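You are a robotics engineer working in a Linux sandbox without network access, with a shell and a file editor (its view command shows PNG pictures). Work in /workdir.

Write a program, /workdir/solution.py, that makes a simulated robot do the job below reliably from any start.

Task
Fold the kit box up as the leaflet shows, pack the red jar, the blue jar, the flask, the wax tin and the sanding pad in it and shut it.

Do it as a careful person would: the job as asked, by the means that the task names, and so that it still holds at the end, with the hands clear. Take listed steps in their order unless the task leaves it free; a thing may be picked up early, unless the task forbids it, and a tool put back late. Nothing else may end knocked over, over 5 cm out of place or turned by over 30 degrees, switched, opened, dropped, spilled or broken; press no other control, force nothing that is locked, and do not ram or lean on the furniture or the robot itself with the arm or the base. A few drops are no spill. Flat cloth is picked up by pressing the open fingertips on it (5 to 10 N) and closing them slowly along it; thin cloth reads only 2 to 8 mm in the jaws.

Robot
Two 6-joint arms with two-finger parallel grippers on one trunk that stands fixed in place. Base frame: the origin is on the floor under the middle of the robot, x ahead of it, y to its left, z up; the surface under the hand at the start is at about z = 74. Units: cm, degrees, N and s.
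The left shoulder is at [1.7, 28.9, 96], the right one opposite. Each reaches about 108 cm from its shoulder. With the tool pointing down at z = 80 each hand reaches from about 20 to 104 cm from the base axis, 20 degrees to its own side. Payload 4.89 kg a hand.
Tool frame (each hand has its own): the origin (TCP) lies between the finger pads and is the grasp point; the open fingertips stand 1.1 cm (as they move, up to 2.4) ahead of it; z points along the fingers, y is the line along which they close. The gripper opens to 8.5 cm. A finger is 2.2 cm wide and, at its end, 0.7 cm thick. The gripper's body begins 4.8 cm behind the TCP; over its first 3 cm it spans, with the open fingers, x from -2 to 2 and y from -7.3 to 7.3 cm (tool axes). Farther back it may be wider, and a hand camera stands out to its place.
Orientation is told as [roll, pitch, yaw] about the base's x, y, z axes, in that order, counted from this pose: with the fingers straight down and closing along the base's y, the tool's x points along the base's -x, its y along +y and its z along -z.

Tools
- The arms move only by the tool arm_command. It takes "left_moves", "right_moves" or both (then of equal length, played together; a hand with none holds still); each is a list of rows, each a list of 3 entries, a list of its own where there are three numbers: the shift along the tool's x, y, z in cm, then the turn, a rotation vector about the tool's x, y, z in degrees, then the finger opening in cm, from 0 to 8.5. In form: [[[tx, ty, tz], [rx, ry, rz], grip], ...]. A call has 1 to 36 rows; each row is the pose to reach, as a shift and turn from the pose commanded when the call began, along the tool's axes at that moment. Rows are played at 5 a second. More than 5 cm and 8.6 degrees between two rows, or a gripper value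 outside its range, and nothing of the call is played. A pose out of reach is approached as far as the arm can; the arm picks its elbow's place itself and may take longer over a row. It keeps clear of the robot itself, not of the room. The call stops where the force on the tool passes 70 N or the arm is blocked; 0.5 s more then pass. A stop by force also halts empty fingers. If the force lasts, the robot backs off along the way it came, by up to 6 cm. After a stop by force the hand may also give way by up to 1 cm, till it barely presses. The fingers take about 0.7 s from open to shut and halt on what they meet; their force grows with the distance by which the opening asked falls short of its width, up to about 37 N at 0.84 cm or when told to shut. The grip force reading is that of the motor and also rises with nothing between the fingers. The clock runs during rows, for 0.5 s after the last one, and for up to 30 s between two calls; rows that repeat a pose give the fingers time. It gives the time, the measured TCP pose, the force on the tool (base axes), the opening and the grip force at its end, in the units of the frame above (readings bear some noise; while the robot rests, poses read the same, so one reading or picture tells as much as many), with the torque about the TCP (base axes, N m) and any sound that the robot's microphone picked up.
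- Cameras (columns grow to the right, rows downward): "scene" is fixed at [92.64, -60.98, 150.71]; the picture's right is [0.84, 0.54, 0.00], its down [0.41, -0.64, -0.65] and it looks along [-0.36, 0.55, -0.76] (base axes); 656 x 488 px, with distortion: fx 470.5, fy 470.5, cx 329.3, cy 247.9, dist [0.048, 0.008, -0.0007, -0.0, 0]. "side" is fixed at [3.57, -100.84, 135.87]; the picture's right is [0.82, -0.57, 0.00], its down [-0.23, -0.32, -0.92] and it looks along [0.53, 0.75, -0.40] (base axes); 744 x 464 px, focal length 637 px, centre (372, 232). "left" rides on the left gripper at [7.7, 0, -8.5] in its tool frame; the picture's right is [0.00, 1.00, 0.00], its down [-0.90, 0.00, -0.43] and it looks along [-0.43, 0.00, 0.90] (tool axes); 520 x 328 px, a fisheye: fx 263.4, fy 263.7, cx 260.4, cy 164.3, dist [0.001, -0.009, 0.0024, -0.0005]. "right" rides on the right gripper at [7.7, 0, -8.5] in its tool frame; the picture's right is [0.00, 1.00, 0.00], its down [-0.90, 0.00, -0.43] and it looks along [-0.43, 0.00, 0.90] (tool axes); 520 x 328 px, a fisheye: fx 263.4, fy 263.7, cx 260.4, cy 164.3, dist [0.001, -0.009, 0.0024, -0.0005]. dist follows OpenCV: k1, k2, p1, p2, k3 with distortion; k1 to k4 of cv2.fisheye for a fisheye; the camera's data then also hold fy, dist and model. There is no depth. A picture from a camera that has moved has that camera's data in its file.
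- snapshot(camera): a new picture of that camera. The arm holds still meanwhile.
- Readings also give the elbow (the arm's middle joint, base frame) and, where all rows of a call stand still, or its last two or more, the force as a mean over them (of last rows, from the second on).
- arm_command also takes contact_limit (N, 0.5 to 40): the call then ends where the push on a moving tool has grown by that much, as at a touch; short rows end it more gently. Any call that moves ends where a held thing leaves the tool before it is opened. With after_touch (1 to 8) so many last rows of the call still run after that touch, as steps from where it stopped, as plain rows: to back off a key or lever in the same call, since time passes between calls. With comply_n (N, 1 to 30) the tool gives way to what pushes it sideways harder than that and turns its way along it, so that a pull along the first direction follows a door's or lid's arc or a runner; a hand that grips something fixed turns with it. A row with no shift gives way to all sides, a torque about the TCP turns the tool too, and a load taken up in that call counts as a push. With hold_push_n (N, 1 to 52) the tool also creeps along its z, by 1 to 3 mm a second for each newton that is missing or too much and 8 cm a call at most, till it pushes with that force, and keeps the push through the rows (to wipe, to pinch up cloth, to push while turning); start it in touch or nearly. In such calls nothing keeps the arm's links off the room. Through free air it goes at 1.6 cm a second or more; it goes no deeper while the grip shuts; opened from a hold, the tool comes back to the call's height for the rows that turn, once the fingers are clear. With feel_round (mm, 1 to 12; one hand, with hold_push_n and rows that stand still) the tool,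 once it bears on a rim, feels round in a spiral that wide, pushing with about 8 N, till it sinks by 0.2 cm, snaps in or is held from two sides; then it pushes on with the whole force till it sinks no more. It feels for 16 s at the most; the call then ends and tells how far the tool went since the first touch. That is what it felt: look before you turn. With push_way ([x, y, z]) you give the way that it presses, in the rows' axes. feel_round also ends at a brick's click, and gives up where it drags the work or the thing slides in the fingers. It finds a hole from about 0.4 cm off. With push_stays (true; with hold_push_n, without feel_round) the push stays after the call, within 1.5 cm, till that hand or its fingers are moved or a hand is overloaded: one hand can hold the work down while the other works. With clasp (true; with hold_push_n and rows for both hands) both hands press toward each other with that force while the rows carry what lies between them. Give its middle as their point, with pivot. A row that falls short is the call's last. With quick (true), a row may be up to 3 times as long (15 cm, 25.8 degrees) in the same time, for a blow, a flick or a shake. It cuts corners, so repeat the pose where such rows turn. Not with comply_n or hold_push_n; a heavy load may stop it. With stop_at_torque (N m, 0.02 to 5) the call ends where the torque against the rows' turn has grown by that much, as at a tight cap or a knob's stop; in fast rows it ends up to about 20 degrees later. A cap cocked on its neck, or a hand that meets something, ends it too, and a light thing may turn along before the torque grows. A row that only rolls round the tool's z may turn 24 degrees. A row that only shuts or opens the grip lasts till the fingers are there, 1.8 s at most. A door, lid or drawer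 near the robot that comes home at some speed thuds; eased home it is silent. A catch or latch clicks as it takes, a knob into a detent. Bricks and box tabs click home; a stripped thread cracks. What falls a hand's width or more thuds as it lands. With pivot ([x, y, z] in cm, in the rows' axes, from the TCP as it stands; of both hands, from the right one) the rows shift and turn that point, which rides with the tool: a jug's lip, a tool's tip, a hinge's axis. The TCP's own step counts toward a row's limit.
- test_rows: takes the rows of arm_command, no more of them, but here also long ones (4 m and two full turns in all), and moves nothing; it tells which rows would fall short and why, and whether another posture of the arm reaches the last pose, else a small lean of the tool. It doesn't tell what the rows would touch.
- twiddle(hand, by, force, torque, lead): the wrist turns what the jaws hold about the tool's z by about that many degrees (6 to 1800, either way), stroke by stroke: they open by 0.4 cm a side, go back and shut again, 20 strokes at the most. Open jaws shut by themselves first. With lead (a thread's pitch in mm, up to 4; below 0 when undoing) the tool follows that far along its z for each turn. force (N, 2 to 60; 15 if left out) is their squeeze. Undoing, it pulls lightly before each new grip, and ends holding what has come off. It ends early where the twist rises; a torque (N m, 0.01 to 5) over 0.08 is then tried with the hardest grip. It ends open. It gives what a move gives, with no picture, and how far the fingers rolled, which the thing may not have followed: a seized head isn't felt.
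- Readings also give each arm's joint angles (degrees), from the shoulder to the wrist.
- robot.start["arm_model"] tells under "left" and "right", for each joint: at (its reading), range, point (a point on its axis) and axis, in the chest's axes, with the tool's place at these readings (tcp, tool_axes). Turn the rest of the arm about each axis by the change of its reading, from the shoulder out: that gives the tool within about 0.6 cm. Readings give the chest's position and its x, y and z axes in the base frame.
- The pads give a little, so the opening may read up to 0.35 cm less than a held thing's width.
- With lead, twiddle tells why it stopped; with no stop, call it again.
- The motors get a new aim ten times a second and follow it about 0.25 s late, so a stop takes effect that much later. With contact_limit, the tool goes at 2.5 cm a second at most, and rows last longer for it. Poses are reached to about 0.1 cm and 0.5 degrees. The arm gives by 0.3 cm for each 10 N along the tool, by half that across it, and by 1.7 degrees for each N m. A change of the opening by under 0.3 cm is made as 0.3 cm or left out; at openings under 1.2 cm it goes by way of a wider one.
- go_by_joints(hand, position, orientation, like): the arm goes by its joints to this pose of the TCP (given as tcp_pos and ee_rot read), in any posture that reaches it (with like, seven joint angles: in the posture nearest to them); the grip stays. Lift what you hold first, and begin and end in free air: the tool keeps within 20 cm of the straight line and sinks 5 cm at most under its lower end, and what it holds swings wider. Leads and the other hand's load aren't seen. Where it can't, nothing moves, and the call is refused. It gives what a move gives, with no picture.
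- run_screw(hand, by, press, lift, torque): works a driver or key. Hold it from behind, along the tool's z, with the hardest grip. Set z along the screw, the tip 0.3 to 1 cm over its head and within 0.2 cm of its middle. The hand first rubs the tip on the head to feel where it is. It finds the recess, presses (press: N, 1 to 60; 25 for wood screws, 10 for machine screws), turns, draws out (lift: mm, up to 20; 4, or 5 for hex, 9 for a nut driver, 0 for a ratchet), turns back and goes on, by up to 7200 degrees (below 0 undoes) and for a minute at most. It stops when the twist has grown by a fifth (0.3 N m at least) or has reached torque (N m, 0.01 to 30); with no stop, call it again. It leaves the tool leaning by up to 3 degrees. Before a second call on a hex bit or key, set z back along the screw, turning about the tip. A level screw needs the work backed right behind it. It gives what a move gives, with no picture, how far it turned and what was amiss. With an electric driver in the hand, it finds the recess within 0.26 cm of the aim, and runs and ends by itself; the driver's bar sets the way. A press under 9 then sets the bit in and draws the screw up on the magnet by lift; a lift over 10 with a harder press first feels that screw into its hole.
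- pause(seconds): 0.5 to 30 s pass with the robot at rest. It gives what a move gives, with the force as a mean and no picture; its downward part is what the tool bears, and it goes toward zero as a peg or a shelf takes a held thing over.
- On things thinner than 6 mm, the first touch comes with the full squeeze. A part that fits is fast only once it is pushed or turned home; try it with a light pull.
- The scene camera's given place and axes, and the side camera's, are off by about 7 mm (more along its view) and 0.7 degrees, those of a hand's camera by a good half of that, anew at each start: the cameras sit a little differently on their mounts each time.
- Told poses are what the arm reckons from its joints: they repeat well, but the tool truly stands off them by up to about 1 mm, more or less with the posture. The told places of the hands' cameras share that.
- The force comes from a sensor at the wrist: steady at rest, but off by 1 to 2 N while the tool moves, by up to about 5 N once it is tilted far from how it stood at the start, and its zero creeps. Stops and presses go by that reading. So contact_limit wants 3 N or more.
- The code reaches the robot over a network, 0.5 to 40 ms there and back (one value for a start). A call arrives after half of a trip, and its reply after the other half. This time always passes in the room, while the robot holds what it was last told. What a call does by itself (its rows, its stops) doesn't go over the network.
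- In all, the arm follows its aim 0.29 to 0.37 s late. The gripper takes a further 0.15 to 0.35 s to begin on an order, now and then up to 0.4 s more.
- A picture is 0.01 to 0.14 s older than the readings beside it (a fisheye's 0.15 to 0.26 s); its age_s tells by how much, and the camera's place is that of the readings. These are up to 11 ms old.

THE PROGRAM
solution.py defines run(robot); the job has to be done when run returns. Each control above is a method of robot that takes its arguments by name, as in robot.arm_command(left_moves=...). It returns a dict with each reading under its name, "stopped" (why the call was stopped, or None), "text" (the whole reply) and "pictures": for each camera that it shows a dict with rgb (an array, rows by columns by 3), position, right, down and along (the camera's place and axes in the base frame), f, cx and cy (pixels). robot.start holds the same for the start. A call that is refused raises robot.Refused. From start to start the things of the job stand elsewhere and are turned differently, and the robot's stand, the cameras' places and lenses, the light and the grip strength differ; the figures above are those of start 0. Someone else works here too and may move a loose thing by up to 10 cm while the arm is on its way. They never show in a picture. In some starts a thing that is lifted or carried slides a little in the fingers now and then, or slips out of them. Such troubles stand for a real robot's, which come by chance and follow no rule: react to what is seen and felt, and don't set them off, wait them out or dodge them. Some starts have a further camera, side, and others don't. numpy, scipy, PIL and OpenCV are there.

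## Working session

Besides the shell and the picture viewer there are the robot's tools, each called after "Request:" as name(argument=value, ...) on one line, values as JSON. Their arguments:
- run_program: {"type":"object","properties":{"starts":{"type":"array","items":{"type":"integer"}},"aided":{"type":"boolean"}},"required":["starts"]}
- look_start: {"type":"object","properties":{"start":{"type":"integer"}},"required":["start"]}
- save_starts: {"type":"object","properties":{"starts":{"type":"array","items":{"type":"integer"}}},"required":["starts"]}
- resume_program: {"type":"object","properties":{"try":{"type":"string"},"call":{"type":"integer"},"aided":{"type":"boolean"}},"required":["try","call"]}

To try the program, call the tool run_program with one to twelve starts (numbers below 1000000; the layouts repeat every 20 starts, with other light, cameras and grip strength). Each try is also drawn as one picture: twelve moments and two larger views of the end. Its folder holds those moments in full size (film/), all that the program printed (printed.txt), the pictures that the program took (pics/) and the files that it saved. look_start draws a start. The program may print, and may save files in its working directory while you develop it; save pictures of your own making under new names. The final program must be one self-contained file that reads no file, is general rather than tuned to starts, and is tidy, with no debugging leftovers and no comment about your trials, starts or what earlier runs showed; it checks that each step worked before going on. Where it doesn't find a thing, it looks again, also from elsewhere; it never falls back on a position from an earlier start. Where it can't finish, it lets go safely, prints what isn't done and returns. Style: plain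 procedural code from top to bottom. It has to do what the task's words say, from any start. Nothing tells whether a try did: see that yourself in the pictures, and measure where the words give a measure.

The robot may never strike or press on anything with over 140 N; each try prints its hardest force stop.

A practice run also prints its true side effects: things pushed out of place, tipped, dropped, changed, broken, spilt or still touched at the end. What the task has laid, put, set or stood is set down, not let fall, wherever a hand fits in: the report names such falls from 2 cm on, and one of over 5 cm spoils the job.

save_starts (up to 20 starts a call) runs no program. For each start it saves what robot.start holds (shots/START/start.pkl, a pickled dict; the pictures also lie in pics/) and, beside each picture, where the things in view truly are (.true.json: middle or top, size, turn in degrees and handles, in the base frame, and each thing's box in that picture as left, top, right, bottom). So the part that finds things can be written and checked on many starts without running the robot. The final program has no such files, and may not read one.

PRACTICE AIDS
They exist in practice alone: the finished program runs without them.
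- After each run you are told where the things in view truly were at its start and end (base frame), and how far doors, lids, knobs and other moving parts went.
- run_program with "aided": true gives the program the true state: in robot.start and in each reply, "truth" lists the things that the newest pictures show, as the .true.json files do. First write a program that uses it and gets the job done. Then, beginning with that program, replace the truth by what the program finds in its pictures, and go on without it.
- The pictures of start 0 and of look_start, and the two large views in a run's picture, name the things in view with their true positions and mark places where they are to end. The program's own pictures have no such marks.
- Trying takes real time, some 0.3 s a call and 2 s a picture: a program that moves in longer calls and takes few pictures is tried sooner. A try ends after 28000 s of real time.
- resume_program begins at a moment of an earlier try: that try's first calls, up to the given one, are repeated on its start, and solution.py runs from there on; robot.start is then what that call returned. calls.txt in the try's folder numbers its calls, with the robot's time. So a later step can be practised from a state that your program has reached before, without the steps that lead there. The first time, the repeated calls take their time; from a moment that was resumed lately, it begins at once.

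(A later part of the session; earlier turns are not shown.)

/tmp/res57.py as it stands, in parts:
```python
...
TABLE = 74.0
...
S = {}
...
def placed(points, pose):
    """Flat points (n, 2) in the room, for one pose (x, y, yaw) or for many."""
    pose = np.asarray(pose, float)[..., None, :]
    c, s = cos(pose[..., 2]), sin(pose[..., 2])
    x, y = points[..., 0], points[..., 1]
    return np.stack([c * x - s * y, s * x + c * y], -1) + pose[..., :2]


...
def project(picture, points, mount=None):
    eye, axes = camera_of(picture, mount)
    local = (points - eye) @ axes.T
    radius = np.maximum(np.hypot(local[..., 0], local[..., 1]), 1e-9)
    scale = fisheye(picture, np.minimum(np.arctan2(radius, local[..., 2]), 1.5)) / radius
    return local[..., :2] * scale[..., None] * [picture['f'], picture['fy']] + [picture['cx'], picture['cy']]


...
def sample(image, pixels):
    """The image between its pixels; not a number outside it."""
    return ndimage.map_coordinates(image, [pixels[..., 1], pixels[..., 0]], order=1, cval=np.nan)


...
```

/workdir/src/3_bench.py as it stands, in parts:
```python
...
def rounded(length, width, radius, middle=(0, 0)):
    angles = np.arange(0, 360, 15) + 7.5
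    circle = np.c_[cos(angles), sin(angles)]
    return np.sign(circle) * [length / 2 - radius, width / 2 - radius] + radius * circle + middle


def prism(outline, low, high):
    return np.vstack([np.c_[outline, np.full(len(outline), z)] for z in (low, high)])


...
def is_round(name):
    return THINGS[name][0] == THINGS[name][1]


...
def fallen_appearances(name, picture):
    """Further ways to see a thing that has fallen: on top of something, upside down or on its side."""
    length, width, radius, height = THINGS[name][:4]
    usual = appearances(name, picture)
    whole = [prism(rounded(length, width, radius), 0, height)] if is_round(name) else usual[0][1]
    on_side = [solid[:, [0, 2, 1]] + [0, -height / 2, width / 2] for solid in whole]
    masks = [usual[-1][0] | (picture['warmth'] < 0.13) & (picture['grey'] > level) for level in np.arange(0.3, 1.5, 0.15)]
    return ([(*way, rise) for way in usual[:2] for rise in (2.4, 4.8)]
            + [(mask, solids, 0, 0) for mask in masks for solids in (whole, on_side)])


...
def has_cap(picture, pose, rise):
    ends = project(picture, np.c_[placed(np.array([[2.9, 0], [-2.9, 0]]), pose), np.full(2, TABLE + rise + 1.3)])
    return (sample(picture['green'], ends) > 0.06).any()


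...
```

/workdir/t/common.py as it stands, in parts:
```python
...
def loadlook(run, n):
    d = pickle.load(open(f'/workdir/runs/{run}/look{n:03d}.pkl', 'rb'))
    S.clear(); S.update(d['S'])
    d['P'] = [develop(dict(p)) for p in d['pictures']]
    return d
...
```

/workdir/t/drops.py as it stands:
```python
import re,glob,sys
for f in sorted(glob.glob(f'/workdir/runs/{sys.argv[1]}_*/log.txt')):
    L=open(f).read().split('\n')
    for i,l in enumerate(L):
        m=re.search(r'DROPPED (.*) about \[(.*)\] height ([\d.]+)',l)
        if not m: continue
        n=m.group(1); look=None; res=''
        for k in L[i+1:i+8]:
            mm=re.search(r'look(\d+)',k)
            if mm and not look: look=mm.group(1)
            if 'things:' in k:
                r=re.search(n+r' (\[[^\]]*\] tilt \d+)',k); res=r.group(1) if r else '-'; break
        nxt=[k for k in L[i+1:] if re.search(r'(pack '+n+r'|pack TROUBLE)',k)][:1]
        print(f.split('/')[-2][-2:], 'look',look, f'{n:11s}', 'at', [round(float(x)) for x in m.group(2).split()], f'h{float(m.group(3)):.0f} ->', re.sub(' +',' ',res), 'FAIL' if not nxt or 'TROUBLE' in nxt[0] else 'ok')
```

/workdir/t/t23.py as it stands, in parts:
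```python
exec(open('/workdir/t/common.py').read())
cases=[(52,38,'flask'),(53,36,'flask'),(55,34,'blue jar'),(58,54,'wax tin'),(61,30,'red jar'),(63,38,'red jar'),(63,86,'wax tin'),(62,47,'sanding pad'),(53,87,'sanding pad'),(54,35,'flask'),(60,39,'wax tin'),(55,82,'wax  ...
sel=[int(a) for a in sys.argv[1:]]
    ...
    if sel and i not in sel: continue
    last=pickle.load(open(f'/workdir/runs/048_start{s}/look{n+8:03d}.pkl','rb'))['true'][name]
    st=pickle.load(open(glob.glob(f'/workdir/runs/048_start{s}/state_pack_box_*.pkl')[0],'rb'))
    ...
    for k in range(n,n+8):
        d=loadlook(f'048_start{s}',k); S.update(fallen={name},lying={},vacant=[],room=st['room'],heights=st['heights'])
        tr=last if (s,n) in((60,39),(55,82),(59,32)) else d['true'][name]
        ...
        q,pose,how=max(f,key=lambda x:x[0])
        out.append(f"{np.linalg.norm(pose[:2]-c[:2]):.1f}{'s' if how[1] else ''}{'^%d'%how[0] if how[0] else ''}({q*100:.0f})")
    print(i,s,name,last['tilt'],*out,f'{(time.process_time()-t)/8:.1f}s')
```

Request:
run_program(starts=[64,65,66,67,68,69,70,71], aided=true)

```text
start 64: the program ran to its end; ended at 859 s after 452 calls; force stops 0; side effects: none; picture: runs/050_start64/film.png
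truly, at the start (base frame, cm): kit box middle [64.1, -16.1, 74.1], turned 6.0 degrees; red jar middle [71.6, -51.8, 75.5], turned -97.0 degrees; kit box inside top [64.1, -16.0, 74.3], turned 6.0 degrees; blue jar middle [62.8, -42.1, 75.5], turned -24.0 degrees; flask middle [87.5, -36.3, 75.1], turned 89.0 degrees; wax tin middle [58.6, 23.8, 75.0], turned -99.0 degrees; sanding pad middle [70.1, 26.2, 75.1], turned 132.0 degrees; kit box inner wall middle [66.1, -33.1, 74.1], turned to -0.0 degrees (shut 90.0, open 0.0); kit box left front ear middle [53.0, -28.2, 74.1], turned to -0.0 degrees (shut 90.0, open 0.0); kit box wall top middle [65.7, -30.1, 74.1], turned to -0.0 degrees (shut 90.0, open 0.0); kit box front wall middle [65.4, -27.0, 74.1], turned to -0.0 degrees (shut 90.0, open 0.0); kit box lid flap middle [60.6, 14.9, 74.1], turned to 0.0 degrees (shut 90.0, open 0.0); kit box left lid wing middle [50.4, 4.1, 74.1], turned to 0.0 degrees (shut 90.0, open 0.0); kit box lid middle [61.7, 5.1, 74.1], turned to 0.0 degrees (shut 90.0, open 0.0); scrap tray middle [71.5, -68.0, 75.6], turned -90.0 degrees; kit box left side middle [51.8, -17.5, 74.1], turned to 0.0 degrees (shut 90.0, open 0.0)
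truly, at the end (base frame, cm): kit box middle [64.3, -11.6, 74.1], turned 6.0 degrees; red jar middle [63.3, -15.9, 75.8], turned -55.0 degrees; kit box inside top [64.3, -11.5, 74.3], turned 6.0 degrees; blue jar middle [69.0, -7.5, 75.8], turned 18.0 degrees; flask middle [69.1, -13.5, 75.4], turned -38.0 degrees; wax tin middle [58.7, -12.7, 75.3], turned -103.0 degrees; sanding pad middle [62.9, -7.1, 75.4], turned -176.0 degrees; yellow dish middle [52.5, 57.0, 74.7], turned -90.0 degrees; kit box left front ear middle [58.5, -20.1, 76.9], turned to 89.6 degrees (shut 90.0, open 0.0); kit box wall top middle [65.2, -19.4, 79.6], turned to 92.8 degrees (shut 90.0, open 0.0); kit box front wall middle [65.2, -19.8, 76.9], turned to 89.5 degrees (shut 90.0, open 0.0); kit box inner wall middle [65.1, -19.1, 76.9], turned to 86.5 degrees (shut 90.0, open 0.0); kit box lid flap middle [65.1, -18.6, 76.8], turned to 86.4 degrees (shut 90.0, open 0.0); folded blue t-shirt middle [73.7, 61.7, 77.1], turned -89.0 degrees; kit box left side middle [54.7, -12.7, 76.9], turned to 89.9 degrees (shut 90.0, open 0.0); kit box left lid wing middle [55.3, -12.2, 77.3], turned to 94.6 degrees (shut 90.0, open 0.0)
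truly, parts that move: kit box inner wall turns from 90 (shut) to 0 (open) degrees: -0 at the start, -0 to 100.2 on the way, 86.5 at the end; kit box left front ear turns from 90 (shut) to 0 (open) degrees: -0 at the start, -54.7 to 148.6 on the way, 89.6 at the end; kit box wall top turns from 90 (shut) to 0 (open) degrees: -0 at the start, -0 to 98.1 on the way, 92.8 at the end; kit box front wall turns from 90 (shut) to 0 (open) degrees: -0 at the start, -0 to 90.5 on the way, 89.5 at the end; kit box lid flap turns from 90 (shut) to 0 (open) degrees: 0 at the start, -12 to 109.4 on the way, 86.4 at the end; kit box left lid wing turns from 90 (shut) to 0 (open) degrees: 0 at the start, 0 to 163.5 on the way, 94.6 at the end; kit box lid turns from 90 (shut) to 0 (open) degrees: 0 at the start, 0 to 93.5 on the way, 93.5 at the end; kit box left side turns from 90 (shut) to 0 (open) degrees: 0 at the start, 0 to 153.8 on the way, 89.9 at the end
The sanding pad slipped out of the fingers.
The box is folded, packed and shut.

start 65: the program ran to its end; ended at 868 s after 438 calls; force stops 0; side effects: none; picture: runs/050_start65/film.png
truly, at the start (base frame, cm): kit box middle [56.5, -0.1, 74.1], turned 39.0 degrees; red jar middle [73.0, -19.2, 75.5], turned 83.0 degrees; kit box inside top [56.4, 0.0, 74.3], turned 39.0 degrees; blue jar middle [57.5, -29.6, 75.5], turned 149.0 degrees; flask middle [53.2, -38.0, 75.1], turned 142.0 degrees; wax tin middle [58.0, 36.3, 75.0], turned -137.0 degrees; sanding pad middle [68.1, 46.2, 75.1], turned 179.0 degrees; kit box left front ear middle [53.6, -16.2, 74.1], turned to -0.0 degrees (shut 90.0, open 0.0); kit box inner wall middle [67.2, -13.4, 74.1], turned to -0.0 degrees (shut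 90.0, open 0.0); kit box right lid wing middle [51.9, 23.9, 74.1], turned to 0.0 degrees (shut 90.0, open 0.0); kit box wall top middle [65.3, -11.0, 74.1], turned to -0.0 degrees (shut 90.0, open 0.0); kit box right back ear middle [59.5, 16.1, 74.1], turned to 0.0 degrees (shut 90.0, open 0.0); kit box front wall middle [63.4, -8.6, 74.1], turned to -0.0 degrees (shut 90.0, open 0.0); kit box lid middle [43.2, 16.6, 74.1], turned to -0.0 degrees (shut 90.0, open 0.0); kit box back wall middle [49.7, 8.5, 74.1], turned to -0.0 degrees (shut 90.0, open 0.0); kit box left side middle [46.8, -7.8, 74.1], turned to 0.0 degrees (shut 90.0, open 0.0)
truly, at the end (base frame, cm): kit box middle [58.7, 2.2, 74.1], turned 10.0 degrees; red jar middle [57.8, -2.0, 75.8], turned -7.0 degrees; kit box inside top [58.7, 2.4, 74.3], turned 10.0 degrees; blue jar middle [63.0, 6.7, 75.8], turned -165.0 degrees; flask middle [63.6, 0.9, 75.4], turned 146.0 degrees; wax tin middle [53.1, 1.0, 75.3], turned -136.0 degrees; sanding pad middle [56.8, 6.6, 75.4], turned -172.0 degrees; yellow dish middle [47.5, 62.0, 74.7], turned -90.0 degrees; scrap tray middle [66.5, -63.0, 75.6], turned -90.0 degrees; folded blue t-shirt middle [68.7, 66.7, 77.1], turned -89.0 degrees; folded blue t-shirt middle [67.9, 65.9, 75.0], turned -91.0 degrees; kit box back wall middle [57.3, 10.4, 76.9], turned to 87.7 degrees (shut 90.0, open 0.0); acorn finial middle [66.5, -81.2, 94.7], turned -90.0 degrees; kit box right back ear middle [64.0, 11.1, 76.9], turned to 89.5 degrees (shut 90.0, open 0.0); kit box left back ear middle [50.7, 8.8, 76.9], turned to 89.5 degrees (shut 90.0, open 0.0)
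truly, parts that move: kit box left front ear turns from 90 (shut) to 0 (open) degrees: -0 at the start, -63.6 to 151 on the way, 89.6 at the end; kit box inner wall turns from 90 (shut) to 0 (open) degrees: -0 at the start, -0 to 103.3 on the way, 85.1 at the end; kit box right lid wing turns from 90 (shut) to 0 (open) degrees: 0 at the start, 0 to 165.7 on the way, 95.7 at the end; kit box wall top turns from 90 (shut) to 0 (open) degrees: -0 at the start, -0 to 98.2 on the way, 94.2 at the end; kit box right back ear turns from 90 (shut) to 0 (open) degrees: 0 at the start, -57.7 to 150.6 on the way, 89.5 at the end; kit box front wall turns from 90 (shut) to 0 (open) degrees: -0 at the start, -0 to 90.5 on the way, 89.5 at the end; kit box lid turns from 90 (shut) to 0 (open) degrees: -0 at the start, -0 to 92.1 on the way, 92.1 at the end; kit box back wall turns from 90 (shut) to 0 (open) degrees: -0 at the start, -0 to 90.5 on the way, 87.7 at the end
The box is folded, packed and shut.

start 66: the program ran to its end; ended at 819 s after 423 calls; force stops 0; side effects: none; picture: runs/050_start66/film.png
truly, at the start (base frame, cm): kit box middle [63.1, -9.9, 74.1], turned 2.0 degrees; red jar middle [50.9, -40.8, 75.5], turned -33.0 degrees; kit box inside top [63.1, -9.8, 74.3], turned 2.0 degrees; blue jar middle [63.4, -41.3, 75.5], turned 65.0 degrees; flask middle [77.8, -31.4, 75.1], turned 37.0 degrees; wax tin middle [53.8, 35.7, 75.0], turned 13.0 degrees; sanding pad middle [70.5, 36.4, 75.1], turned 175.0 degrees; kit box left lid wing middle [50.9, 11.3, 74.1], turned to 0.0 degrees (shut 90.0, open 0.0); kit box lid middle [62.3, 11.4, 74.1], turned to 0.0 degrees (shut 90.0, open 0.0); kit box inner wall middle [63.7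, -27.0, 74.1], turned to -0.0 degrees (shut 90.0, open 0.0); kit box wall top middle [63.6, -23.9, 74.1], turned to -0.0 degrees (shut 90.0, open 0.0); kit box front wall middle [63.5, -20.9, 74.1], turned to -0.0 degrees (shut 90.0, open 0.0); kit box left back ear middle [50.3, 0.3, 74.1], turned to 0.0 degrees (shut 90.0, open 0.0); kit box lid flap middle [61.9, 21.3, 74.1], turned to 0.0 degrees (shut 90.0, open 0.0); kit box back wall middle [62.7, 1.0, 74.1], turned to -0.0 degrees (shut 90.0, open 0.0); kit box left front ear middle [51.1, -21.2, 74.1], turned to -0.0 degrees (shut 90.0, open 0.0)
truly, at the end (base frame, cm): kit box middle [62.7, -9.8, 74.1], turned 2.0 degrees; red jar middle [61.2, -14.0, 75.8], turned 9.0 degrees; kit box inside top [62.7, -9.6, 74.3], turned 2.0 degrees; blue jar middle [67.4, -5.9, 75.8], turned 103.0 degrees; flask middle [67.3, -11.8, 75.4], turned -41.0 degrees; wax tin middle [57.0, -10.3, 75.3], turned 4.0 degrees; sanding pad middle [61.2, -5.2, 75.4], turned -180.0 degrees; yellow dish middle [52.5, 62.0, 74.7], turned -90.0 degrees; kit box wall top middle [63.0, -17.6, 79.6], turned to 94.1 degrees (shut 90.0, open 0.0); kit box left front ear middle [56.3, -17.9, 76.9], turned to 89.6 degrees (shut 90.0, open 0.0); kit box front wall middle [63.0, -18.0, 76.9], turned to 89.5 degrees (shut 90.0, open 0.0); kit box inner wall middle [63.0, -17.3, 76.9], turned to 85.2 degrees (shut 90.0, open 0.0); kit box lid flap middle [63.0, -16.8, 77.1], turned to 86.7 degrees (shut 90.0, open 0.0); kit box right front ear middle [69.7, -17.3, 76.9], turned to 89.6 degrees (shut 90.0, open 0.0); scrap tray middle [71.5, -63.0, 75.6], turned -90.0 degrees; kit box left side middle [53.0, -10.2, 76.9], turned to 90.0 degrees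 (shut 90.0, open 0.0)
truly, parts that move: kit box left lid wing turns from 90 (shut) to 0 (open) degrees: 0 at the start, 0 to 166.2 on the way, 96.8 at the end; kit box lid turns from 90 (shut) to 0 (open) degrees: 0 at the start, 0 to 93 on the way, 93 at the end; kit box inner wall turns from 90 (shut) to 0 (open) degrees: -0 at the start, -0 to 108.8 on the way, 85.2 at the end; kit box wall top turns from 90 (shut) to 0 (open) degrees: -0 at the start, -0 to 98.2 on the way, 94.1 at the end; kit box front wall turns from 90 (shut) to 0 (open) degrees: -0 at the start, -0 to 90.5 on the way, 89.5 at the end; kit box left back ear turns from 90 (shut) to 0 (open) degrees: 0 at the start, -59.1 to 151.6 on the way, 89.5 at the end; kit box lid flap turns from 90 (shut) to 0 (open) degrees: 0 at the start, -12 to 109 on the way, 86.7 at the end; kit box back wall turns from 90 (shut) to 0 (open) degrees: -0 at the start, -0 to 90.5 on the way, 87.8 at the end
The red jar slipped out of the fingers.
The box is folded, packed and shut.

start 67: the program ran to its end; ended at 1694 s after 1077 calls; force stops 0; side effects: kit agent was dropped, not set down; flask was let fall 6 cm into its place; picture: runs/050_start67/film.png
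truly, at the start (base frame, cm): kit box middle [70.9, 10.2, 74.1], turned 171.0 degrees; red jar middle [56.7, -26.3, 75.5], turned -143.0 degrees; kit box inside top [70.9, 10.1, 74.3], turned 171.0 degrees; blue jar middle [68.8, -29.6, 75.5], turned 160.0 degrees; flask middle [85.2, -30.9, 75.1], turned -137.0 degrees; wax tin middle [54.4, 21.3, 75.0], turned -173.0 degrees; sanding pad middle [66.8, 42.7, 75.1], turned 109.0 degrees; kit box right front ear middle [60.4, 22.8, 74.1], turned to -0.0 degrees (shut 90.0, open 0.0); kit box right side middle [58.6, 12.2, 74.1], turned to 0.0 degrees (shut 90.0, open 0.0); kit box right back ear middle [56.9, 1.6, 74.1], turned to 0.0 degrees (shut 90.0, open 0.0); kit box lid flap middle [65.8, -20.6, 74.1], turned to 0.0 degrees (shut 90.0, open 0.0); kit box front wall middle [72.7, 21.0, 74.1], turned to -0.0 degrees (shut 90.0, open 0.0); kit box wall top middle [73.1, 24.1, 74.1], turned to -0.0 degrees (shut 90.0, open 0.0); kit box right lid wing middle [56.2, -9.3, 74.1], turned to 0.0 degrees (shut 90.0, open 0.0); kit box inner wall middle [73.6, 27.1, 74.1], turned to -0.0 degrees (shut 90.0, open 0.0); kit box lid middle [67.4, -10.8, 74.1], turned to 0.0 degrees (shut 90.0, open 0.0)
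truly, at the end (base frame, cm): kit box middle [68.9, 5.1, 74.1], turned 172.0 degrees; red jar middle [67.8, 9.4, 75.8], turned -130.0 degrees; kit box inside top [68.8, 5.0, 74.3], turned 172.0 degrees; blue jar middle [73.3, 0.8, 75.8], turned 115.0 degrees; flask middle [74.5, 8.1, 76.1], turned -145.0 degrees; wax tin middle [54.4, 21.3, 75.0], turned -173.0 degrees; sanding pad middle [66.8, 42.7, 75.1], turned 109.0 degrees; kit box lid flap middle [65.5, -17.7, 90.2], turned to 57.7 degrees (shut 90.0, open 0.0); kit box left lid wing middle [75.4, -13.0, 84.2], turned to 94.2 degrees (shut 90.0, open 0.0); kit box lid middle [66.2, -12.9, 82.5], turned to 13.3 degrees (shut 90.0, open 0.0); kit box wall top middle [70.0, 12.9, 79.6], turned to 91.2 degrees (shut 90.0, open 0.0); kit box right lid wing middle [57.5, -10.3, 84.2], turned to 95.5 degrees (shut 90.0, open 0.0); kit box left front ear middle [76.7, 11.9, 76.9], turned to 89.6 degrees (shut 90.0, open 0.0); kit box front wall middle [70.1, 13.2, 76.9], turned to 89.5 degrees (shut 90.0, open 0.0); kit box inner wall middle [70.0, 12.5, 76.9], turned to 88.1 degrees (shut 90.0, open 0.0); leaflet middle [100.9, 11.4, 87.3], turned -96.0 degrees
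truly, parts that move: kit box right front ear turns from 90 (shut) to 0 (open) degrees: -0 at the start, -57.9 to 151.6 on the way, 89.6 at the end; kit box right side turns from 90 (shut) to 0 (open) degrees: 0 at the start, 0 to 154.7 on the way, 89.9 at the end; kit box right back ear turns from 90 (shut) to 0 (open) degrees: 0 at the start, -57.9 to 152.1 on the way, 86.5 at the end; kit box lid flap turns from 90 (shut) to 0 (open) degrees: 0 at the start, -11.3 to 108.5 on the way, 57.7 at the end; kit box front wall turns from 90 (shut) to 0 (open) degrees: -0 at the start, -0 to 90.5 on the way, 89.5 at the end; kit box wall top turns from 90 (shut) to 0 (open) degrees: -0 at the start, -0 to 97.6 on the way, 91.2 at the end; kit box right lid wing turns from 90 (shut) to 0 (open) degrees: 0 at the start, 0 to 164.8 on the way, 95.5 at the end; kit box inner wall turns from 90 (shut) to 0 (open) degrees: -0 at the start, -0 to 108.9 on the way, 88.1 at the end
 flask.
t1159 take_hold TROUBLE cannot find the flask ['[13.29 27.53 38.07] F[-0.9 -0.   0.9]', '[  6.27 -19.87  38.01] F[-0.9 -
Taking the flask: cannot find the flask.
t1204 take_hold TROUBLE cannot find the flask ['[13.32 27.5  38.04] F[-0.8  0.8  0.3]', '[  6.27 -19.95  38.02] F[-1.  -
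Taking the flask: cannot find the flask.
t1204 pack TROUBLE cannot pick up the flask ['[13.32 27.5  38.04] F[-0.8  0.8  0.3]', '[  6.27 -19.95  38.02] F[-1.  -0.
Trying to pack the box: cannot pick up the flask.
t1256 take_hold TROUBLE cannot find the flask ['[13.28 27.53 38.02] F[-0.7  0.3  0.8]', '[  6.38 -20.02  37.9 ] F[-0.2 -
Taking the flask: cannot find the flask.
t1325 take_hold TROUBLE cannot find the flask ['[13.28 27.55 38.07] F[-0.9  0.2  0.3]', '[  6.22 -19.88  37.95] F[-0.7 -
Taking the flask: cannot find the flask.
t1367 take_hold TROUBLE cannot find the flask ['[13.27 27.57 38.05] F[-0.2 -0.   0.4]', '[  6.22 -19.86  38.01] F[-0.4 -
Taking the flask: cannot find the flask.
t1410 take_hold TROUBLE cannot find the flask ['[13.26 27.48 38.08] F[-0.4 -0.1  0.1]', '[  6.29 -19.89  37.97] F[-0.4 -
Taking the flask: cannot find the flask.
t1454 take_hold TROUBLE cannot find the flask ['[13.24 27.53 38.08] F[0.  0.2 0. ]', '[  6.16 -19.91  38.05] F[-0.4 -0.2
Taking the flask: cannot find the flask.
t1454 pack TROUBLE cannot pick up the flask ['[13.24 27.53 38.08] F[0.  0.2 0. ]', '[  6.16 -19.91  38.05] F[-0.4 -0.2 -
Trying to pack the box: cannot pick up the flask.
t1532 take_hold TROUBLE cannot find the flask ['[13.37 27.6  37.92] F[-0.2  0.6  0.5]', '[  6.26 -19.88  38.1 ] F[-1.   
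Taking the flask: cannot find the flask.
t1579 take_hold TROUBLE cannot find the flask ['[13.23 27.56 38.1 ] F[-0.2  0.7 -0.1]', '[  6.27 -19.91  38.07] F[-1.4  
Taking the flask: cannot find the flask.
t1649 take_hold TROUBLE cannot find the flask ['[13.24 27.55 37.94] F[-0.4  0.3  0.4]', '[  6.23 -19.95  37.98] F[-1.   
Taking the flask: cannot find the flask.
t1694 take_hold TROUBLE cannot find the flask ['[13.28 27.52 37.96] F[-0.9  0.6  0.5]', '[  6.24 -19.93  38.03] F[-0.8  
Taking the flask: cannot find the flask.
t1694 pack TROUBLE cannot pick up the flask ['[13.28 27.52 37.96] F[-0.9  0.6  0.5]', '[  6.24 -19.93  38.03] F[-0.8  0.
Trying to pack the box: cannot pick up the flask.
t1694 carry_out TROUBLE could not pack the box ['[13.28 27.52 37.96] F[-0.9  0.6  0.5]', '[  6.24 -19.93  38.03] F[-0.8 
Giving up: could not pack the box. Still to do: pack the box, shut the box.

start 68: the program ran to its end; ended at 943 s after 478 calls; force stops 0; side effects: none; picture: runs/050_start68/film.png
truly, at the start (base frame, cm): kit box middle [78.1, 3.2, 74.1], turned -9.0 degrees; red jar middle [78.3, -22.6, 75.5], turned -61.0 degrees; kit box inside top [78.2, 3.4, 74.3], turned -9.0 degrees; blue jar middle [64.0, -38.3, 75.5], turned -74.0 degrees; flask middle [96.3, -22.5, 75.1], turned 76.0 degrees; wax tin middle [65.6, 42.1, 75.0], turned -30.0 degrees; sanding pad middle [82.3, 44.0, 75.1], turned -90.0 degrees; kit box left lid wing middle [70.5, 26.4, 74.1], turned to 0.0 degrees (shut 90.0, open 0.0); kit box left back ear middle [67.6, 15.8, 74.1], turned to 0.0 degrees (shut 90.0, open 0.0); kit box lid middle [81.6, 24.2, 74.1], turned to 0.0 degrees (shut 90.0, open 0.0); kit box lid flap middle [83.2, 34.1, 74.1], turned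 to 0.0 degrees (shut 90.0, open 0.0); kit box back wall middle [79.9, 14.0, 74.1], turned to -0.0 degrees (shut 90.0, open 0.0); kit box left side middle [65.9, 5.2, 74.1], turned to 0.0 degrees (shut 90.0, open 0.0); kit box inner wall middle [75.4, -13.6, 74.1], turned to -0.0 degrees (shut 90.0, open 0.0); kit box right lid wing middle [92.8, 22.8, 74.1], turned to 0.0 degrees (shut 90.0, open 0.0); kit box wall top middle [75.9, -10.6, 74.1], turned to -0.0 degrees (shut 90.0, open 0.0)
truly, at the end (base frame, cm): kit box middle [71.7, 5.9, 74.1], turned -8.0 degrees; red jar middle [69.4, 2.4, 75.8], turned 9.0 degrees; kit box inside top [71.7, 6.1, 74.3], turned -8.0 degrees; blue jar middle [77.1, 8.9, 75.8], turned -7.0 degrees; flask middle [75.9, 3.0, 75.4], turned -52.0 degrees; wax tin middle [65.8, 6.5, 75.3], turned -42.0 degrees; sanding pad middle [71.4, 10.7, 75.4], turned 168.0 degrees; yellow dish middle [62.5, 67.0, 74.7], turned -90.0 degrees; kit box left back ear middle [66.2, 14.6, 76.9], turned to 89.5 degrees (shut 90.0, open 0.0); kit box back wall middle [72.9, 14.1, 76.9], turned to 87.9 degrees (shut 90.0, open 0.0)
truly, parts that move: kit box left lid wing turns from 90 (shut) to 0 (open) degrees: 0 at the start, 0 to 166.3 on the way, 95.5 at the end; kit box left back ear turns from 90 (shut) to 0 (open) degrees: 0 at the start, -58.8 to 150.8 on the way, 89.5 at the end; kit box lid turns from 90 (shut) to 0 (open) degrees: 0 at the start, 0 to 94.6 on the way, 94.6 at the end; kit box lid flap turns from 90 (shut) to 0 (open) degrees: 0 at the start, -11.8 to 108.4 on the way, 85.2 at the end; kit box back wall turns from 90 (shut) to 0 (open) degrees: -0 at the start, -0 to 90.5 on the way, 87.9 at the end; kit box left side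 turns from 90 (shut) to 0 (open) degrees: 0 at the start, 0 to 155 on the way, 90 at the end; kit box inner wall turns from 90 (shut) to 0 (open) degrees: -0 at the start, -0 to 108.6 on the way, 85.3 at the end; kit box right lid wing turns from 90 (shut) to 0 (open) degrees: 0 at the start, 0 to 165.4 on the way, 95.5 at the end
The blue jar slipped out of the fingers.
The wax tin slipped out of the fingers.
The sanding pad slipped out of the fingers.
The box is folded, packed and shut.

start 69: the program ran to its end; ended at 1002 s after 508 calls; force stops 0; side effects: none; picture: runs/050_start69/film.png
truly, at the start (base frame, cm): kit box middle [68.3, -9.6, 74.1], turned -9.0 degrees; red jar middle [79.5, -46.0, 75.5], turned 32.0 degrees; kit box inside top [68.3, -9.4, 74.3], turned -9.0 degrees; blue jar middle [99.4, -22.0, 75.5], turned 107.0 degrees; flask middle [83.9, -30.4, 75.1], turned 32.0 degrees; wax tin middle [64.2, 33.4, 75.0], turned -56.0 degrees; sanding pad middle [85.9, 29.1, 75.1], turned -84.0 degrees; kit box inner wall middle [65.7, -26.4, 74.1], turned to -0.0 degrees (shut 90.0, open 0.0); kit box wall top middle [66.1, -23.4, 74.1], turned to -0.0 degrees (shut 90.0, open 0.0); kit box right front ear middle [78.9, -22.1, 74.1], turned to -0.0 degrees (shut 90.0, open 0.0); kit box front wall middle [66.6, -20.4, 74.1], turned to -0.0 degrees (shut 90.0, open 0.0); kit box right side middle [80.5, -11.5, 74.1], turned to 0.0 degrees (shut 90.0, open 0.0); kit box left front ear middle [54.4, -18.3, 74.1], turned to -0.0 degrees (shut 90.0, open 0.0); kit box left lid wing middle [60.4, 13.6, 74.1], turned to 0.0 degrees (shut 90.0, open 0.0); kit box left back ear middle [57.7, 3.0, 74.1], turned to 0.0 degrees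 (shut 90.0, open 0.0); kit box lid flap middle [73.1, 21.3, 74.1], turned to 0.0 degrees (shut 90.0, open 0.0)
truly, at the end (base frame, cm): kit box middle [71.4, 4.9, 74.1], turned -8.0 degrees; red jar middle [69.2, 1.4, 75.8], turned 68.0 degrees; kit box inside top [71.4, 5.0, 74.3], turned -8.0 degrees; blue jar middle [77.0, 7.9, 75.8], turned 137.0 degrees; flask middle [75.3, 2.3, 76.1], turned -53.0 degrees; wax tin middle [65.7, 5.7, 75.3], turned -136.0 degrees; sanding pad middle [71.2, 9.6, 75.4], turned -12.0 degrees; yellow dish middle [62.5, 57.0, 74.7], turned -90.0 degrees; kit box left back ear middle [65.9, 13.6, 76.8], turned to 89.5 degrees (shut 90.0, open 0.0); pink pot middle [62.0, 72.0, 76.3], turned -90.0 degrees
truly, parts that move: kit box inner wall turns from 90 (shut) to 0 (open) degrees: -0 at the start, -0 to 108.7 on the way, 85.2 at the end; kit box wall top turns from 90 (shut) to 0 (open) degrees: -0 at the start, -0 to 98.6 on the way, 94.1 at the end; kit box right front ear turns from 90 (shut) to 0 (open) degrees: -0 at the start, -43.4 to 150 on the way, 89.6 at the end; kit box front wall turns from 90 (shut) to 0 (open) degrees: -0 at the start, -0 to 90.5 on the way, 89.5 at the end; kit box right side turns from 90 (shut) to 0 (open) degrees: 0 at the start, 0 to 150.7 on the way, 89.7 at the end; kit box left front ear turns from 90 (shut) to 0 (open) degrees: -0 at the start, -65 to 153.6 on the way, 89.6 at the end; kit box left lid wing turns from 90 (shut) to 0 (open) degrees: 0 at the start, 0 to 167.6 on the way, 96.9 at the end; kit box left back ear turns from 90 (shut) to 0 (open) degrees: 0 at the start, -64.9 to 152.1 on the way, 89.5 at the end
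The red jar slipped out of the fingers.
The blue jar slipped out of the fingers.
The flask slipped out of the fingers.
The sanding pad slipped out of the fingers.
The box is folded, packed and shut.

start 70: the program ran to its end; ended at 995 s after 501 calls; force stops 0; side effects: none; picture: runs/050_start70/film.png
truly, at the start (base frame, cm): kit box middle [71.4, 6.6, 74.1], turned 24.0 degrees; red jar middle [57.4, -23.1, 75.5], turned 62.0 degrees; kit box inside top [71.3, 6.7, 74.3], turned 24.0 degrees; blue jar middle [71.7, -32.8, 75.5], turned -41.0 degrees; flask middle [76.7, -23.7, 75.1], turned 142.0 degrees; wax tin middle [76.4, 46.8, 75.0], turned 46.0 degrees; sanding pad middle [64.4, 46.3, 75.1], turned -39.0 degrees; kit box lid middle [62.8, 26.1, 74.1], turned to 0.0 degrees (shut 90.0, open 0.0); kit box left lid wing middle [52.3, 21.9, 74.1], turned to 0.0 degrees (shut 90.0, open 0.0); kit box lid flap middle [58.8, 35.2, 74.1], turned to 0.0 degrees (shut 90.0, open 0.0); kit box back wall middle [67.0, 16.6, 74.1], turned to -0.0 degrees (shut 90.0, open 0.0); kit box left front ear middle [64.3, -8.3, 74.1], turned to -0.0 degrees (shut 90.0, open 0.0); kit box left back ear middle [55.7, 11.5, 74.1], turned to 0.0 degrees (shut 90.0, open 0.0); kit box right lid wing middle [73.1, 31.0, 74.1], turned to 0.0 degrees (shut 90.0, open 0.0); kit box right back ear middle [78.4, 21.4, 74.1], turned to 0.0 degrees (shut 90.0, open 0.0); kit box left side middle [60.0, 1.6, 74.1], turned to 0.0 degrees (shut 90.0, open 0.0)
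truly, at the end (base frame, cm): kit box middle [69.0, 6.0, 74.1], turned 1.0 degrees; red jar middle [67.5, 2.0, 75.8], turned 144.0 degrees; kit box inside top [69.0, 6.2, 74.3], turned 1.0 degrees; blue jar middle [73.9, 9.7, 75.8], turned 61.0 degrees; flask middle [73.4, 4.1, 75.4], turned -42.0 degrees; wax tin middle [63.2, 5.7, 75.3], turned 36.0 degrees; sanding pad middle [67.7, 10.8, 75.4], turned -2.0 degrees; scrap tray middle [76.5, -53.0, 75.6], turned -90.0 degrees; kit box left back ear middle [62.1, 13.7, 76.9], turned to 89.5 degrees (shut 90.0, open 0.0); kit box back wall middle [68.8, 14.3, 76.9], turned to 87.9 degrees (shut 90.0, open 0.0); yellow dish middle [57.5, 72.0, 74.7], turned -90.0 degrees
truly, parts that move: kit box lid turns from 90 (shut) to 0 (open) degrees: 0 at the start, 0 to 94.4 on the way, 94.4 at the end; kit box left lid wing turns from 90 (shut) to 0 (open) degrees: 0 at the start, 0 to 166.4 on the way, 96.1 at the end; kit box lid flap turns from 90 (shut) to 0 (open) degrees: 0 at the start, -11.7 to 109.8 on the way, 85.3 at the end; kit box back wall turns from 90 (shut) to 0 (open) degrees: -0 at the start, -0 to 90.5 on the way, 87.9 at the end; kit box left front ear turns from 90 (shut) to 0 (open) degrees: -0 at the start, -66.8 to 151.4 on the way, 89.6 at the end; kit box left back ear turns from 90 (shut) to 0 (open) degrees: 0 at the start, -66.8 to 151.7 on the way, 89.5 at the end; kit box right lid wing turns from 90 (shut) to 0 (open) degrees: 0 at the start, 0 to 164.7 on the way, 95.1 at the end; kit box right back ear turns from 90 (shut) to 0 (open) degrees: 0 at the start, -59.5 to 151.9 on the way, 89.5 at the end
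The blue jar slipped out of the fingers.
The flask slipped out of the fingers.
The box is folded, packed and shut.

start 71: the program ran to its end; ended at 924 s after 476 calls; force stops 0; side effects: none; picture: runs/050_start71/film.png
truly, at the start (base frame, cm): kit box middle [54.3, -17.5, 74.1], turned 33.0 degrees; red jar middle [78.2, -28.4, 75.5], turned -38.0 degrees; kit box inside top [54.2, -17.3, 74.3], turned 33.0 degrees; blue jar middle [43.1, -41.5, 75.5], turned 146.0 degrees; flask middle [55.5, -49.4, 75.1], turned 31.0 degrees; wax tin middle [61.8, 25.9, 75.0], turned -150.0 degrees; sanding pad middle [54.7, 41.5, 75.1], turned 150.0 degrees; kit box left front ear middle [49.7, -33.2, 74.1], turned to -0.0 degrees (shut 90.0, open 0.0); kit box inner wall middle [63.5, -31.8, 74.1], turned to -0.0 degrees (shut 90.0, open 0.0); kit box wall top middle [61.9, -29.3, 74.1], turned to -0.0 degrees (shut 90.0, open 0.0); kit box front wall middle [60.2, -26.7, 74.1], turned to -0.0 degrees (shut 90.0, open 0.0); kit box right back ear middle [58.9, -1.7, 74.1], turned to 0.0 degrees (shut 90.0, open 0.0); leaflet middle [86.2, 0.0, 87.3], turned -89.0 degrees; kit box right lid wing middle [52.1, 6.9, 74.1], turned to 0.0 degrees (shut 90.0, open 0.0); kit box left side middle [43.8, -24.2, 74.1], turned to 0.0 degrees (shut 90.0, open 0.0); kit box right side middle [64.7, -10.7, 74.1], turned to 0.0 degrees (shut 90.0, open 0.0)
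truly, at the end (base frame, cm): kit box middle [54.1, -18.0, 74.1], turned 8.0 degrees; red jar middle [53.1, -22.2, 75.8], turned 6.0 degrees; kit box inside top [54.1, -17.8, 74.3], turned 8.0 degrees; blue jar middle [58.6, -13.8, 75.8], turned -170.0 degrees; flask middle [58.9, -19.7, 75.4], turned -36.0 degrees; wax tin middle [48.7, -19.2, 75.3], turned -154.0 degrees; sanding pad middle [52.2, -13.6, 75.4], turned -175.0 degrees; kit box wall top middle [55.2, -25.8, 79.6], turned to 92.1 degrees (shut 90.0, open 0.0); kit box left front ear middle [48.5, -26.7, 76.9], turned to 89.6 degrees (shut 90.0, open 0.0); kit box front wall middle [55.2, -26.1, 76.9], turned to 89.5 degrees (shut 90.0, open 0.0); kit box lid flap middle [55.0, -24.9, 77.2], turned to 87.0 degrees (shut 90.0, open 0.0); kit box inner wall middle [55.1, -25.4, 76.9], turned to 87.2 degrees (shut 90.0, open 0.0); kit box right front ear middle [61.8, -24.8, 76.9], turned to 89.6 degrees (shut 90.0, open 0.0); yellow dish middle [42.5, 57.0, 74.7], turned -90.0 degrees; kit box lid middle [54.0, -17.3, 79.6], turned to 92.8 degrees (shut 90.0, open 0.0); folded blue t-shirt middle [63.7, 61.7, 77.1], turned -89.0 degrees
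truly, parts that move: kit box left front ear turns from 90 (shut) to 0 (open) degrees: -0 at the start, -60.1 to 147.6 on the way, 89.6 at the end; kit box inner wall turns from 90 (shut) to 0 (open) degrees: -0 at the start, -0 to 108.8 on the way, 87.2 at the end; kit box wall top turns from 90 (shut) to 0 (open) degrees: -0 at the start, -0 to 98.3 on the way, 92.1 at the end; kit box front wall turns from 90 (shut) to 0 (open) degrees: -0 at the start, -0 to 90.5 on the way, 89.5 at the end; kit box right back ear turns from 90 (shut) to 0 (open) degrees: 0 at the start, -55.4 to 152.3 on the way, 89.5 at the end; kit box right lid wing turns from 90 (shut) to 0 (open) degrees: 0 at the start, 0 to 164.1 on the way, 95.4 at the end; kit box left side turns from 90 (shut) to 0 (open) degrees: 0 at the start, 0 to 155.4 on the way, 90 at the end; kit box right side turns from 90 (shut) to 0 (open) degrees: 0 at the start, 0 to 154 on the way, 89.8 at the end
The sanding pad slipped out of the fingers.
The box is folded, packed and shut.
```

```bash
cd /workdir && python3 t/drops.py 050 | cut -c1-200; grep -n -A8 'DROPPED flask' runs/050_start67/log.txt | cut -c1-220; grep -h '!!\|short' runs/050_*/log.txt | cut -c1-120 | head
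```

```text
64 look 40 sanding pad at [7, 4] h8 -> - ok
66 look 30 red jar     at [-2, -6] h8 -> - ok
67 look 32 red jar     at [9, -6] h7 -> - ok
67 look 42 flask       at [4, -2] h8 -> [ 5.2 -3.6 2.1] tilt 90 FAIL
68 look 35 blue jar    at [4, -5] h8 -> [ 7.9 -13.4 1.5] tilt 0 ok
68 look 43 wax tin     at [-12, 1] h8 -> [-12.7 8.3 1. ] tilt 0 ok
68 look 48 sanding pad at [-12, 3] h8 -> [-15.4 7.4 1.1] tilt 0 ok
69 look 32 red jar     at [1, -12] h8 -> [ 4.5 -13.9 1.5] tilt 0 ok
69 look 38 blue jar    at [11, -11] h7 -> - ok
69 look 42 flask       at [8, -10] h7 -> - ok
69 look 55 sanding pad at [-13, 3] h8 -> [-15.9 9.7 1.1] tilt 0 ok
70 look 36 blue jar    at [5, 4] h8 -> [ 4.9 -2.5 1.8] tilt 0 ok
70 look 42 flask       at [5, -6] h8 -> [ 7.7 -12.5 1.1] tilt 0 ok
71 look 40 sanding pad at [3, 4] h8 -> [7. 4.2 5.7] tilt 24 ok
91:t737 DROPPED flask about [ 4.5  -2.27] height 7.799999999999997
92-The flask slipped out of the fingers.
93-t739 set_down left False [ 73.64  -6.87 -35.54]
94-  t743 look42 err [-0.05 -0.19  0.31] 
95-   things: red jar [-1.6 -3.9  1.8] tilt 180 (think [-1.6 -4. ]); blue jar [5.1 3.8 1.8] tilt 0 (think [5.  3.6]); flask [ 5.2 -3.6  2.1] tilt 90 (think [ 4.4 -2.2])
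96-t786 take_hold TROUBLE cannot find the flask ['[13.21 27.61 38.04] F[-0.4  0.2  0.4]', '[  6.32 -19.86  37.91] F[-0.8  0.2 -0.3]'] box [68.9 -5.1  8. ] tilt 0 back=32 fbe=85 ffe=90 fs=89 fw=94 flap=58 front=90 inner=8
97-Taking the flask: cannot find the flask.
98-t829 take_hold TROUBLE cannot find the flask ['[13.25 27.55 37.77] F[-0.4  0.1  0.2]', '[  6.4  -19.8   37.96] F[-0.3  0.3 -0.1]'] box [68.9 -5.1  8. ] tilt 0 back=32 fbe=85 ffe=90 fs=89 fw=94 flap=58 front=90 inner=8
99-Taking the flask: cannot find the flask.
   t555 right short [-0.15  0.11 -0.91]
   t685 left short [10.95  1.08 -0.34]
   t612 right short [-0.04  0.06 -0.97]
   t560 right short [-0.11  0.08 -1.06]
   t435 right short [-0.31  0.19 -1.2 ]
   t548 right short [ 0.11  0.09 -1.45]
   t465 right short [-0.18  0.08 -1.14]
   t579 right short [ 0.14  0.21 -1.44]
   t502 right short [-0.25  0.12 -1.06]
   t616 right short [ 0.1   0.08 -1.4 ]
```

```bash
cd /workdir && grep -B4 -A4 'left short \[10.95' runs/050_*/log.txt | cut -c1-200; cat > t/t25.py <<'E'
exec(open('/workdir/t/common.py').read())
cases=[('048_start52',38),('048_start53',36),('050_start67',42)]
rows=[]
for run,n in cases:
    row=[]
    for k in (n,n+1,n+2,n+3):
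        d=loadlook(run,k)
        c=np.array(d['true']['flask']['centre'])*S['flip']
        best=min(d['P'],key=lambda p:np.linalg.norm(project(p,c)-[260,164]))
        q=np.int32(project(best,c))
        im=np.pad(np.uint8(np.clip(best['grey']*170,0,255)),200)
        q=np.clip(q+200,80,[840,648])
        im=im[q[1]-75:q[1]+75,q[0]-75:q[0]+75]
        im=cv2.applyColorMap(cv2.resize(im,None,fx=2,fy=2,interpolation=cv2.INTER_CUBIC),cv2.COLORMAP_TURBO)
        row.append(im)
    rows.append(np.hstack(row))
cv2.imwrite('/tmp/o.png',np.vstack(rows))
E
python3 t/t25.py
```

```text
runs/050_start64/log.txt-  t663 look36 err [ 0.08 -0.1   0.31] 
runs/050_start64/log.txt-   things: red jar [-1.5 -4.1  1.8] tilt 0 (think [-1.6 -4. ]); blue jar [4.9 3.6 1.8] tilt 0 (think [5.  3.6]); flask [ 4.4 -2.3  1.4] tilt 0 (think [ 4.5 -2.3])
runs/050_start64/log.txt-t663 pack flask [  4.5   -2.27 -44.  ] err [0.1  0.03] z 1.4 tilt 0 yaw 0
runs/050_start64/log.txt-t678 take_hold wax tin left True plain True rise 0 gap 5.28
runs/050_start64/log.txt:   t685 left short [10.95  1.08 -0.34]
runs/050_start64/log.txt-t696 set_down left True [ 58.75 -12.43  -4.69]
runs/050_start64/log.txt-  t700 look38 err [ 0.03 -0.27  0.55] 
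runs/050_start64/log.txt-   things: red jar [-1.5 -3.9  1.8] tilt 0 (think [-1.6 -4. ]); blue jar [5.  3.7 1.8] tilt 0 (think [5.  3.6]); flask [ 4.5 -2.2  1.4] tilt 0 (think [ 4.5 -2.3]); wax tin [-5
runs/050_start64/log.txt-t700 pack wax tin [ -5.7  -0.3 -11. ] err [-0.   -0.12] z 1.3 tilt 0
```

View /tmp/o.png

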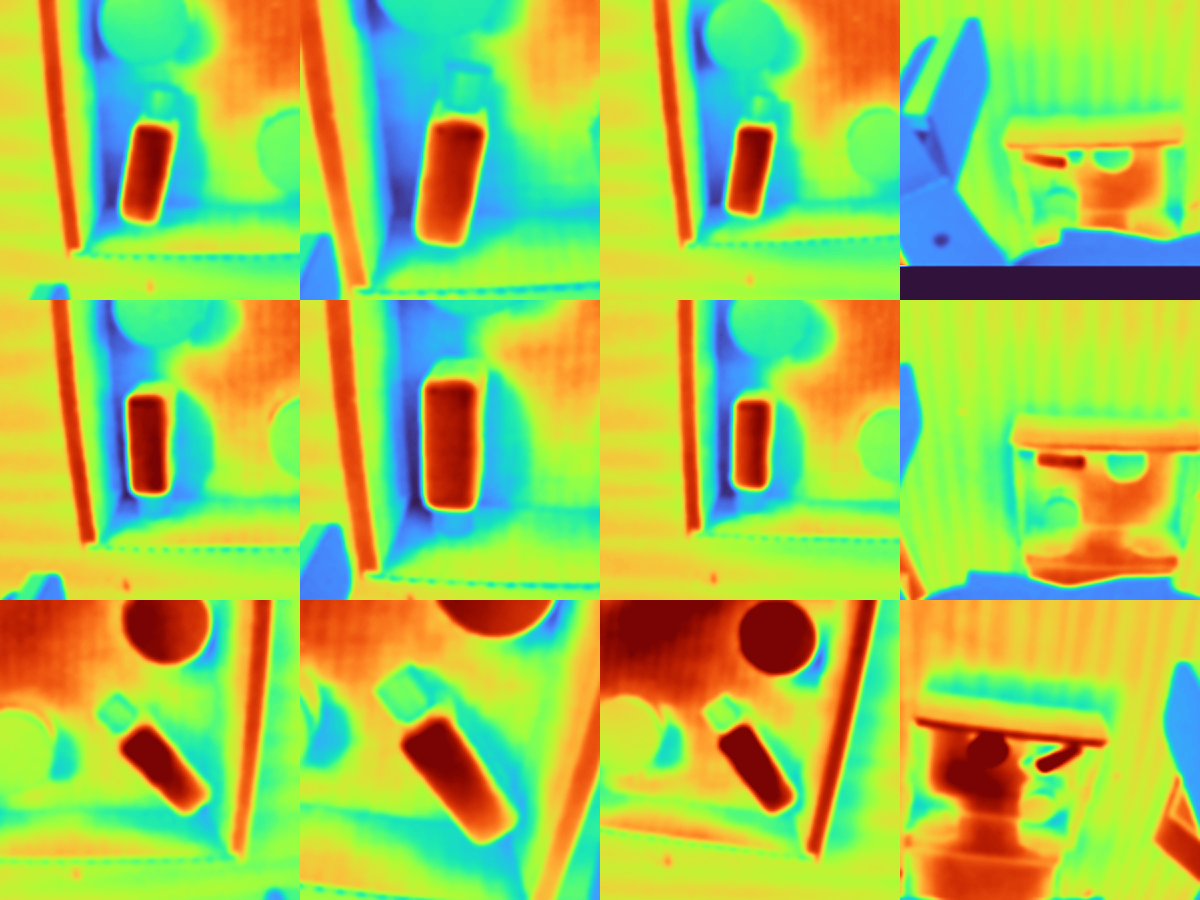

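```bash
cd /workdir && awk '$2>676 && $2<700' runs/050_start64/calls.txt | cut -c1-260; grep -h 'short' runs/04[0-9]_*/log.txt runs/05*/log.txt | awk '{gsub(/[][]/," "); if (($4>2||$4<-2||$5>2||$5<-2||$6>2||$6<-2)) print}' | head; grep -l 'short \[ *-\?[1-9][0-9]*\.' runs/04[0-9]_*/log.txt | head
```

```text
360 676.6 s arm_command
361 677.6 s arm_command
362 684.9 s arm_command
363 687.3 s arm_command
364 690.5 s arm_command
365 692.7 s arm_command
366 693.9 s arm_command
367 694.9 s arm_command
368 696.0 s arm_command
369 698.6 s arm_command
370 699.7 s pause
371 699.7 s snapshot
   t685 left short  11.11  0.58 -0.99 
   t685 left short  10.95  1.08 -0.34 
runs/047_start44/log.txt
```

```bash
cd /workdir && python3 - <<'E'
def sub(path, old, new):
    s=open(path).read(); assert s.count(old)==1,(old,s.count(old)); open(path,'w').write(s.replace(old,new))
B='src/3_bench.py'
sub(B,'''    whole = [prism(rounded(length, width, radius), 0, height)] if is_round(name) else usual[0][1]
''','''    if is_round(name):
        whole, lit_face = ([prism(rounded(length, width, radius), low, height)] for low in (0, height - 0.3))
    else:
        whole, lit_face = usual[0][1], [prism(rounded(0.8 * length, height - 0.2, 0.3), width - 0.5, width)]
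''')
sub(B,"for solids in (whole, on_side)])","for solids in (whole, on_side, lit_face)])")
sub(B,'''    ends = project(picture, np.c_[placed(np.array([[2.9, 0], [-2.9, 0]]), pose), np.full(2, TABLE + rise + 1.3)])
    return (sample(picture['green'], ends) > 0.06).any()''','''    ends = placed(np.outer([2.9, -2.9, 4.0, -4.0], [1, 0]), pose)
    return (sample(picture['green'], project(picture, np.c_[ends, np.full(4, TABLE + rise + 1.3)])) > 0.06).any()''')
s=open('t/t23.py').read()
s=s.replace("cases=[(52,38,'flask'),","cases=[(67,42,'flask'),(52,38,'flask'),").replace("f'/workdir/runs/048_start{s}/","f'/workdir/runs/{R}_start{s}/").replace("f'048_start{s}'","f'{R}_start{s}'").replace("    last=","    R='048' if s<64 else '050'\n    last=")
s=s.replace("{'s' if how[1] else ''}{'^%d'%how[0] if how[0] else ''}","{'^%d'%how if how else ''}")
open('t/t23.py','w').write(s)
E
python3 t/t23.py
```

```text
0 67 flask 90 0.5(81) - 0.5(77) 0.5(75) 0.4(70) 0.5(76) 0.5(68) 0.6(75) 1.4s
1 52 flask 90 0.2(84) 0.6(88) 0.1(83) - 0.5(78) - - - 1.3s
2 53 flask 90 - 0.3(86) 1.0(82) - 1.1(77) - - 1.1(69) 1.5s
3 55 blue jar 180 0.1(85) 0.2(90) 0.1(88) - 0.2(73) - 0.2(72) 0.5(71) 0.8s
4 58 wax tin 90 - 13.7(77) - - - - - 12.8(69) 0.9s
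5 61 red jar 180 0.0(91) - 0.3(85) 0.2(85) 0.1(92) 0.3(85) 0.3(87) 0.1(91) 1.1s
6 63 red jar 88 - - - - - 1.2(65) - - 0.8s
7 63 wax tin 43 - - - 10.6(72) - - 10.6(71) - 1.1s
8 62 sanding pad 31 - - 2.4(74) 0.6^4(84) 0.6(81) 0.6^4(82) 0.7(79) 0.6^4(83) 1.1s
9 53 sanding pad 31 10.6(90) 10.2(79) 10.4(88) 10.2(85) 10.4(87) 10.1(84) 10.5(90) 10.2(88) 1.0s
10 54 flask 0 - - - 0.3(79) 0.1(99) 0.1(88) 0.1(90) 0.2(89) 1.1s
11 60 wax tin 180 - - - 0.3(79) - 0.3(74) 0.2(87) 0.5(80) 0.9s
12 55 wax tin 180 - - - - 20.9(70) - - 0.2(84) 0.9s
13 59 red jar 180 0.4(86) 16.1(78) - 0.3(86) 0.0(94) 0.2(82) 0.2(91) 0.3(88) 1.1s
14 52 wax tin 180 - - - - - - - 102.6(66) 0.9s
```

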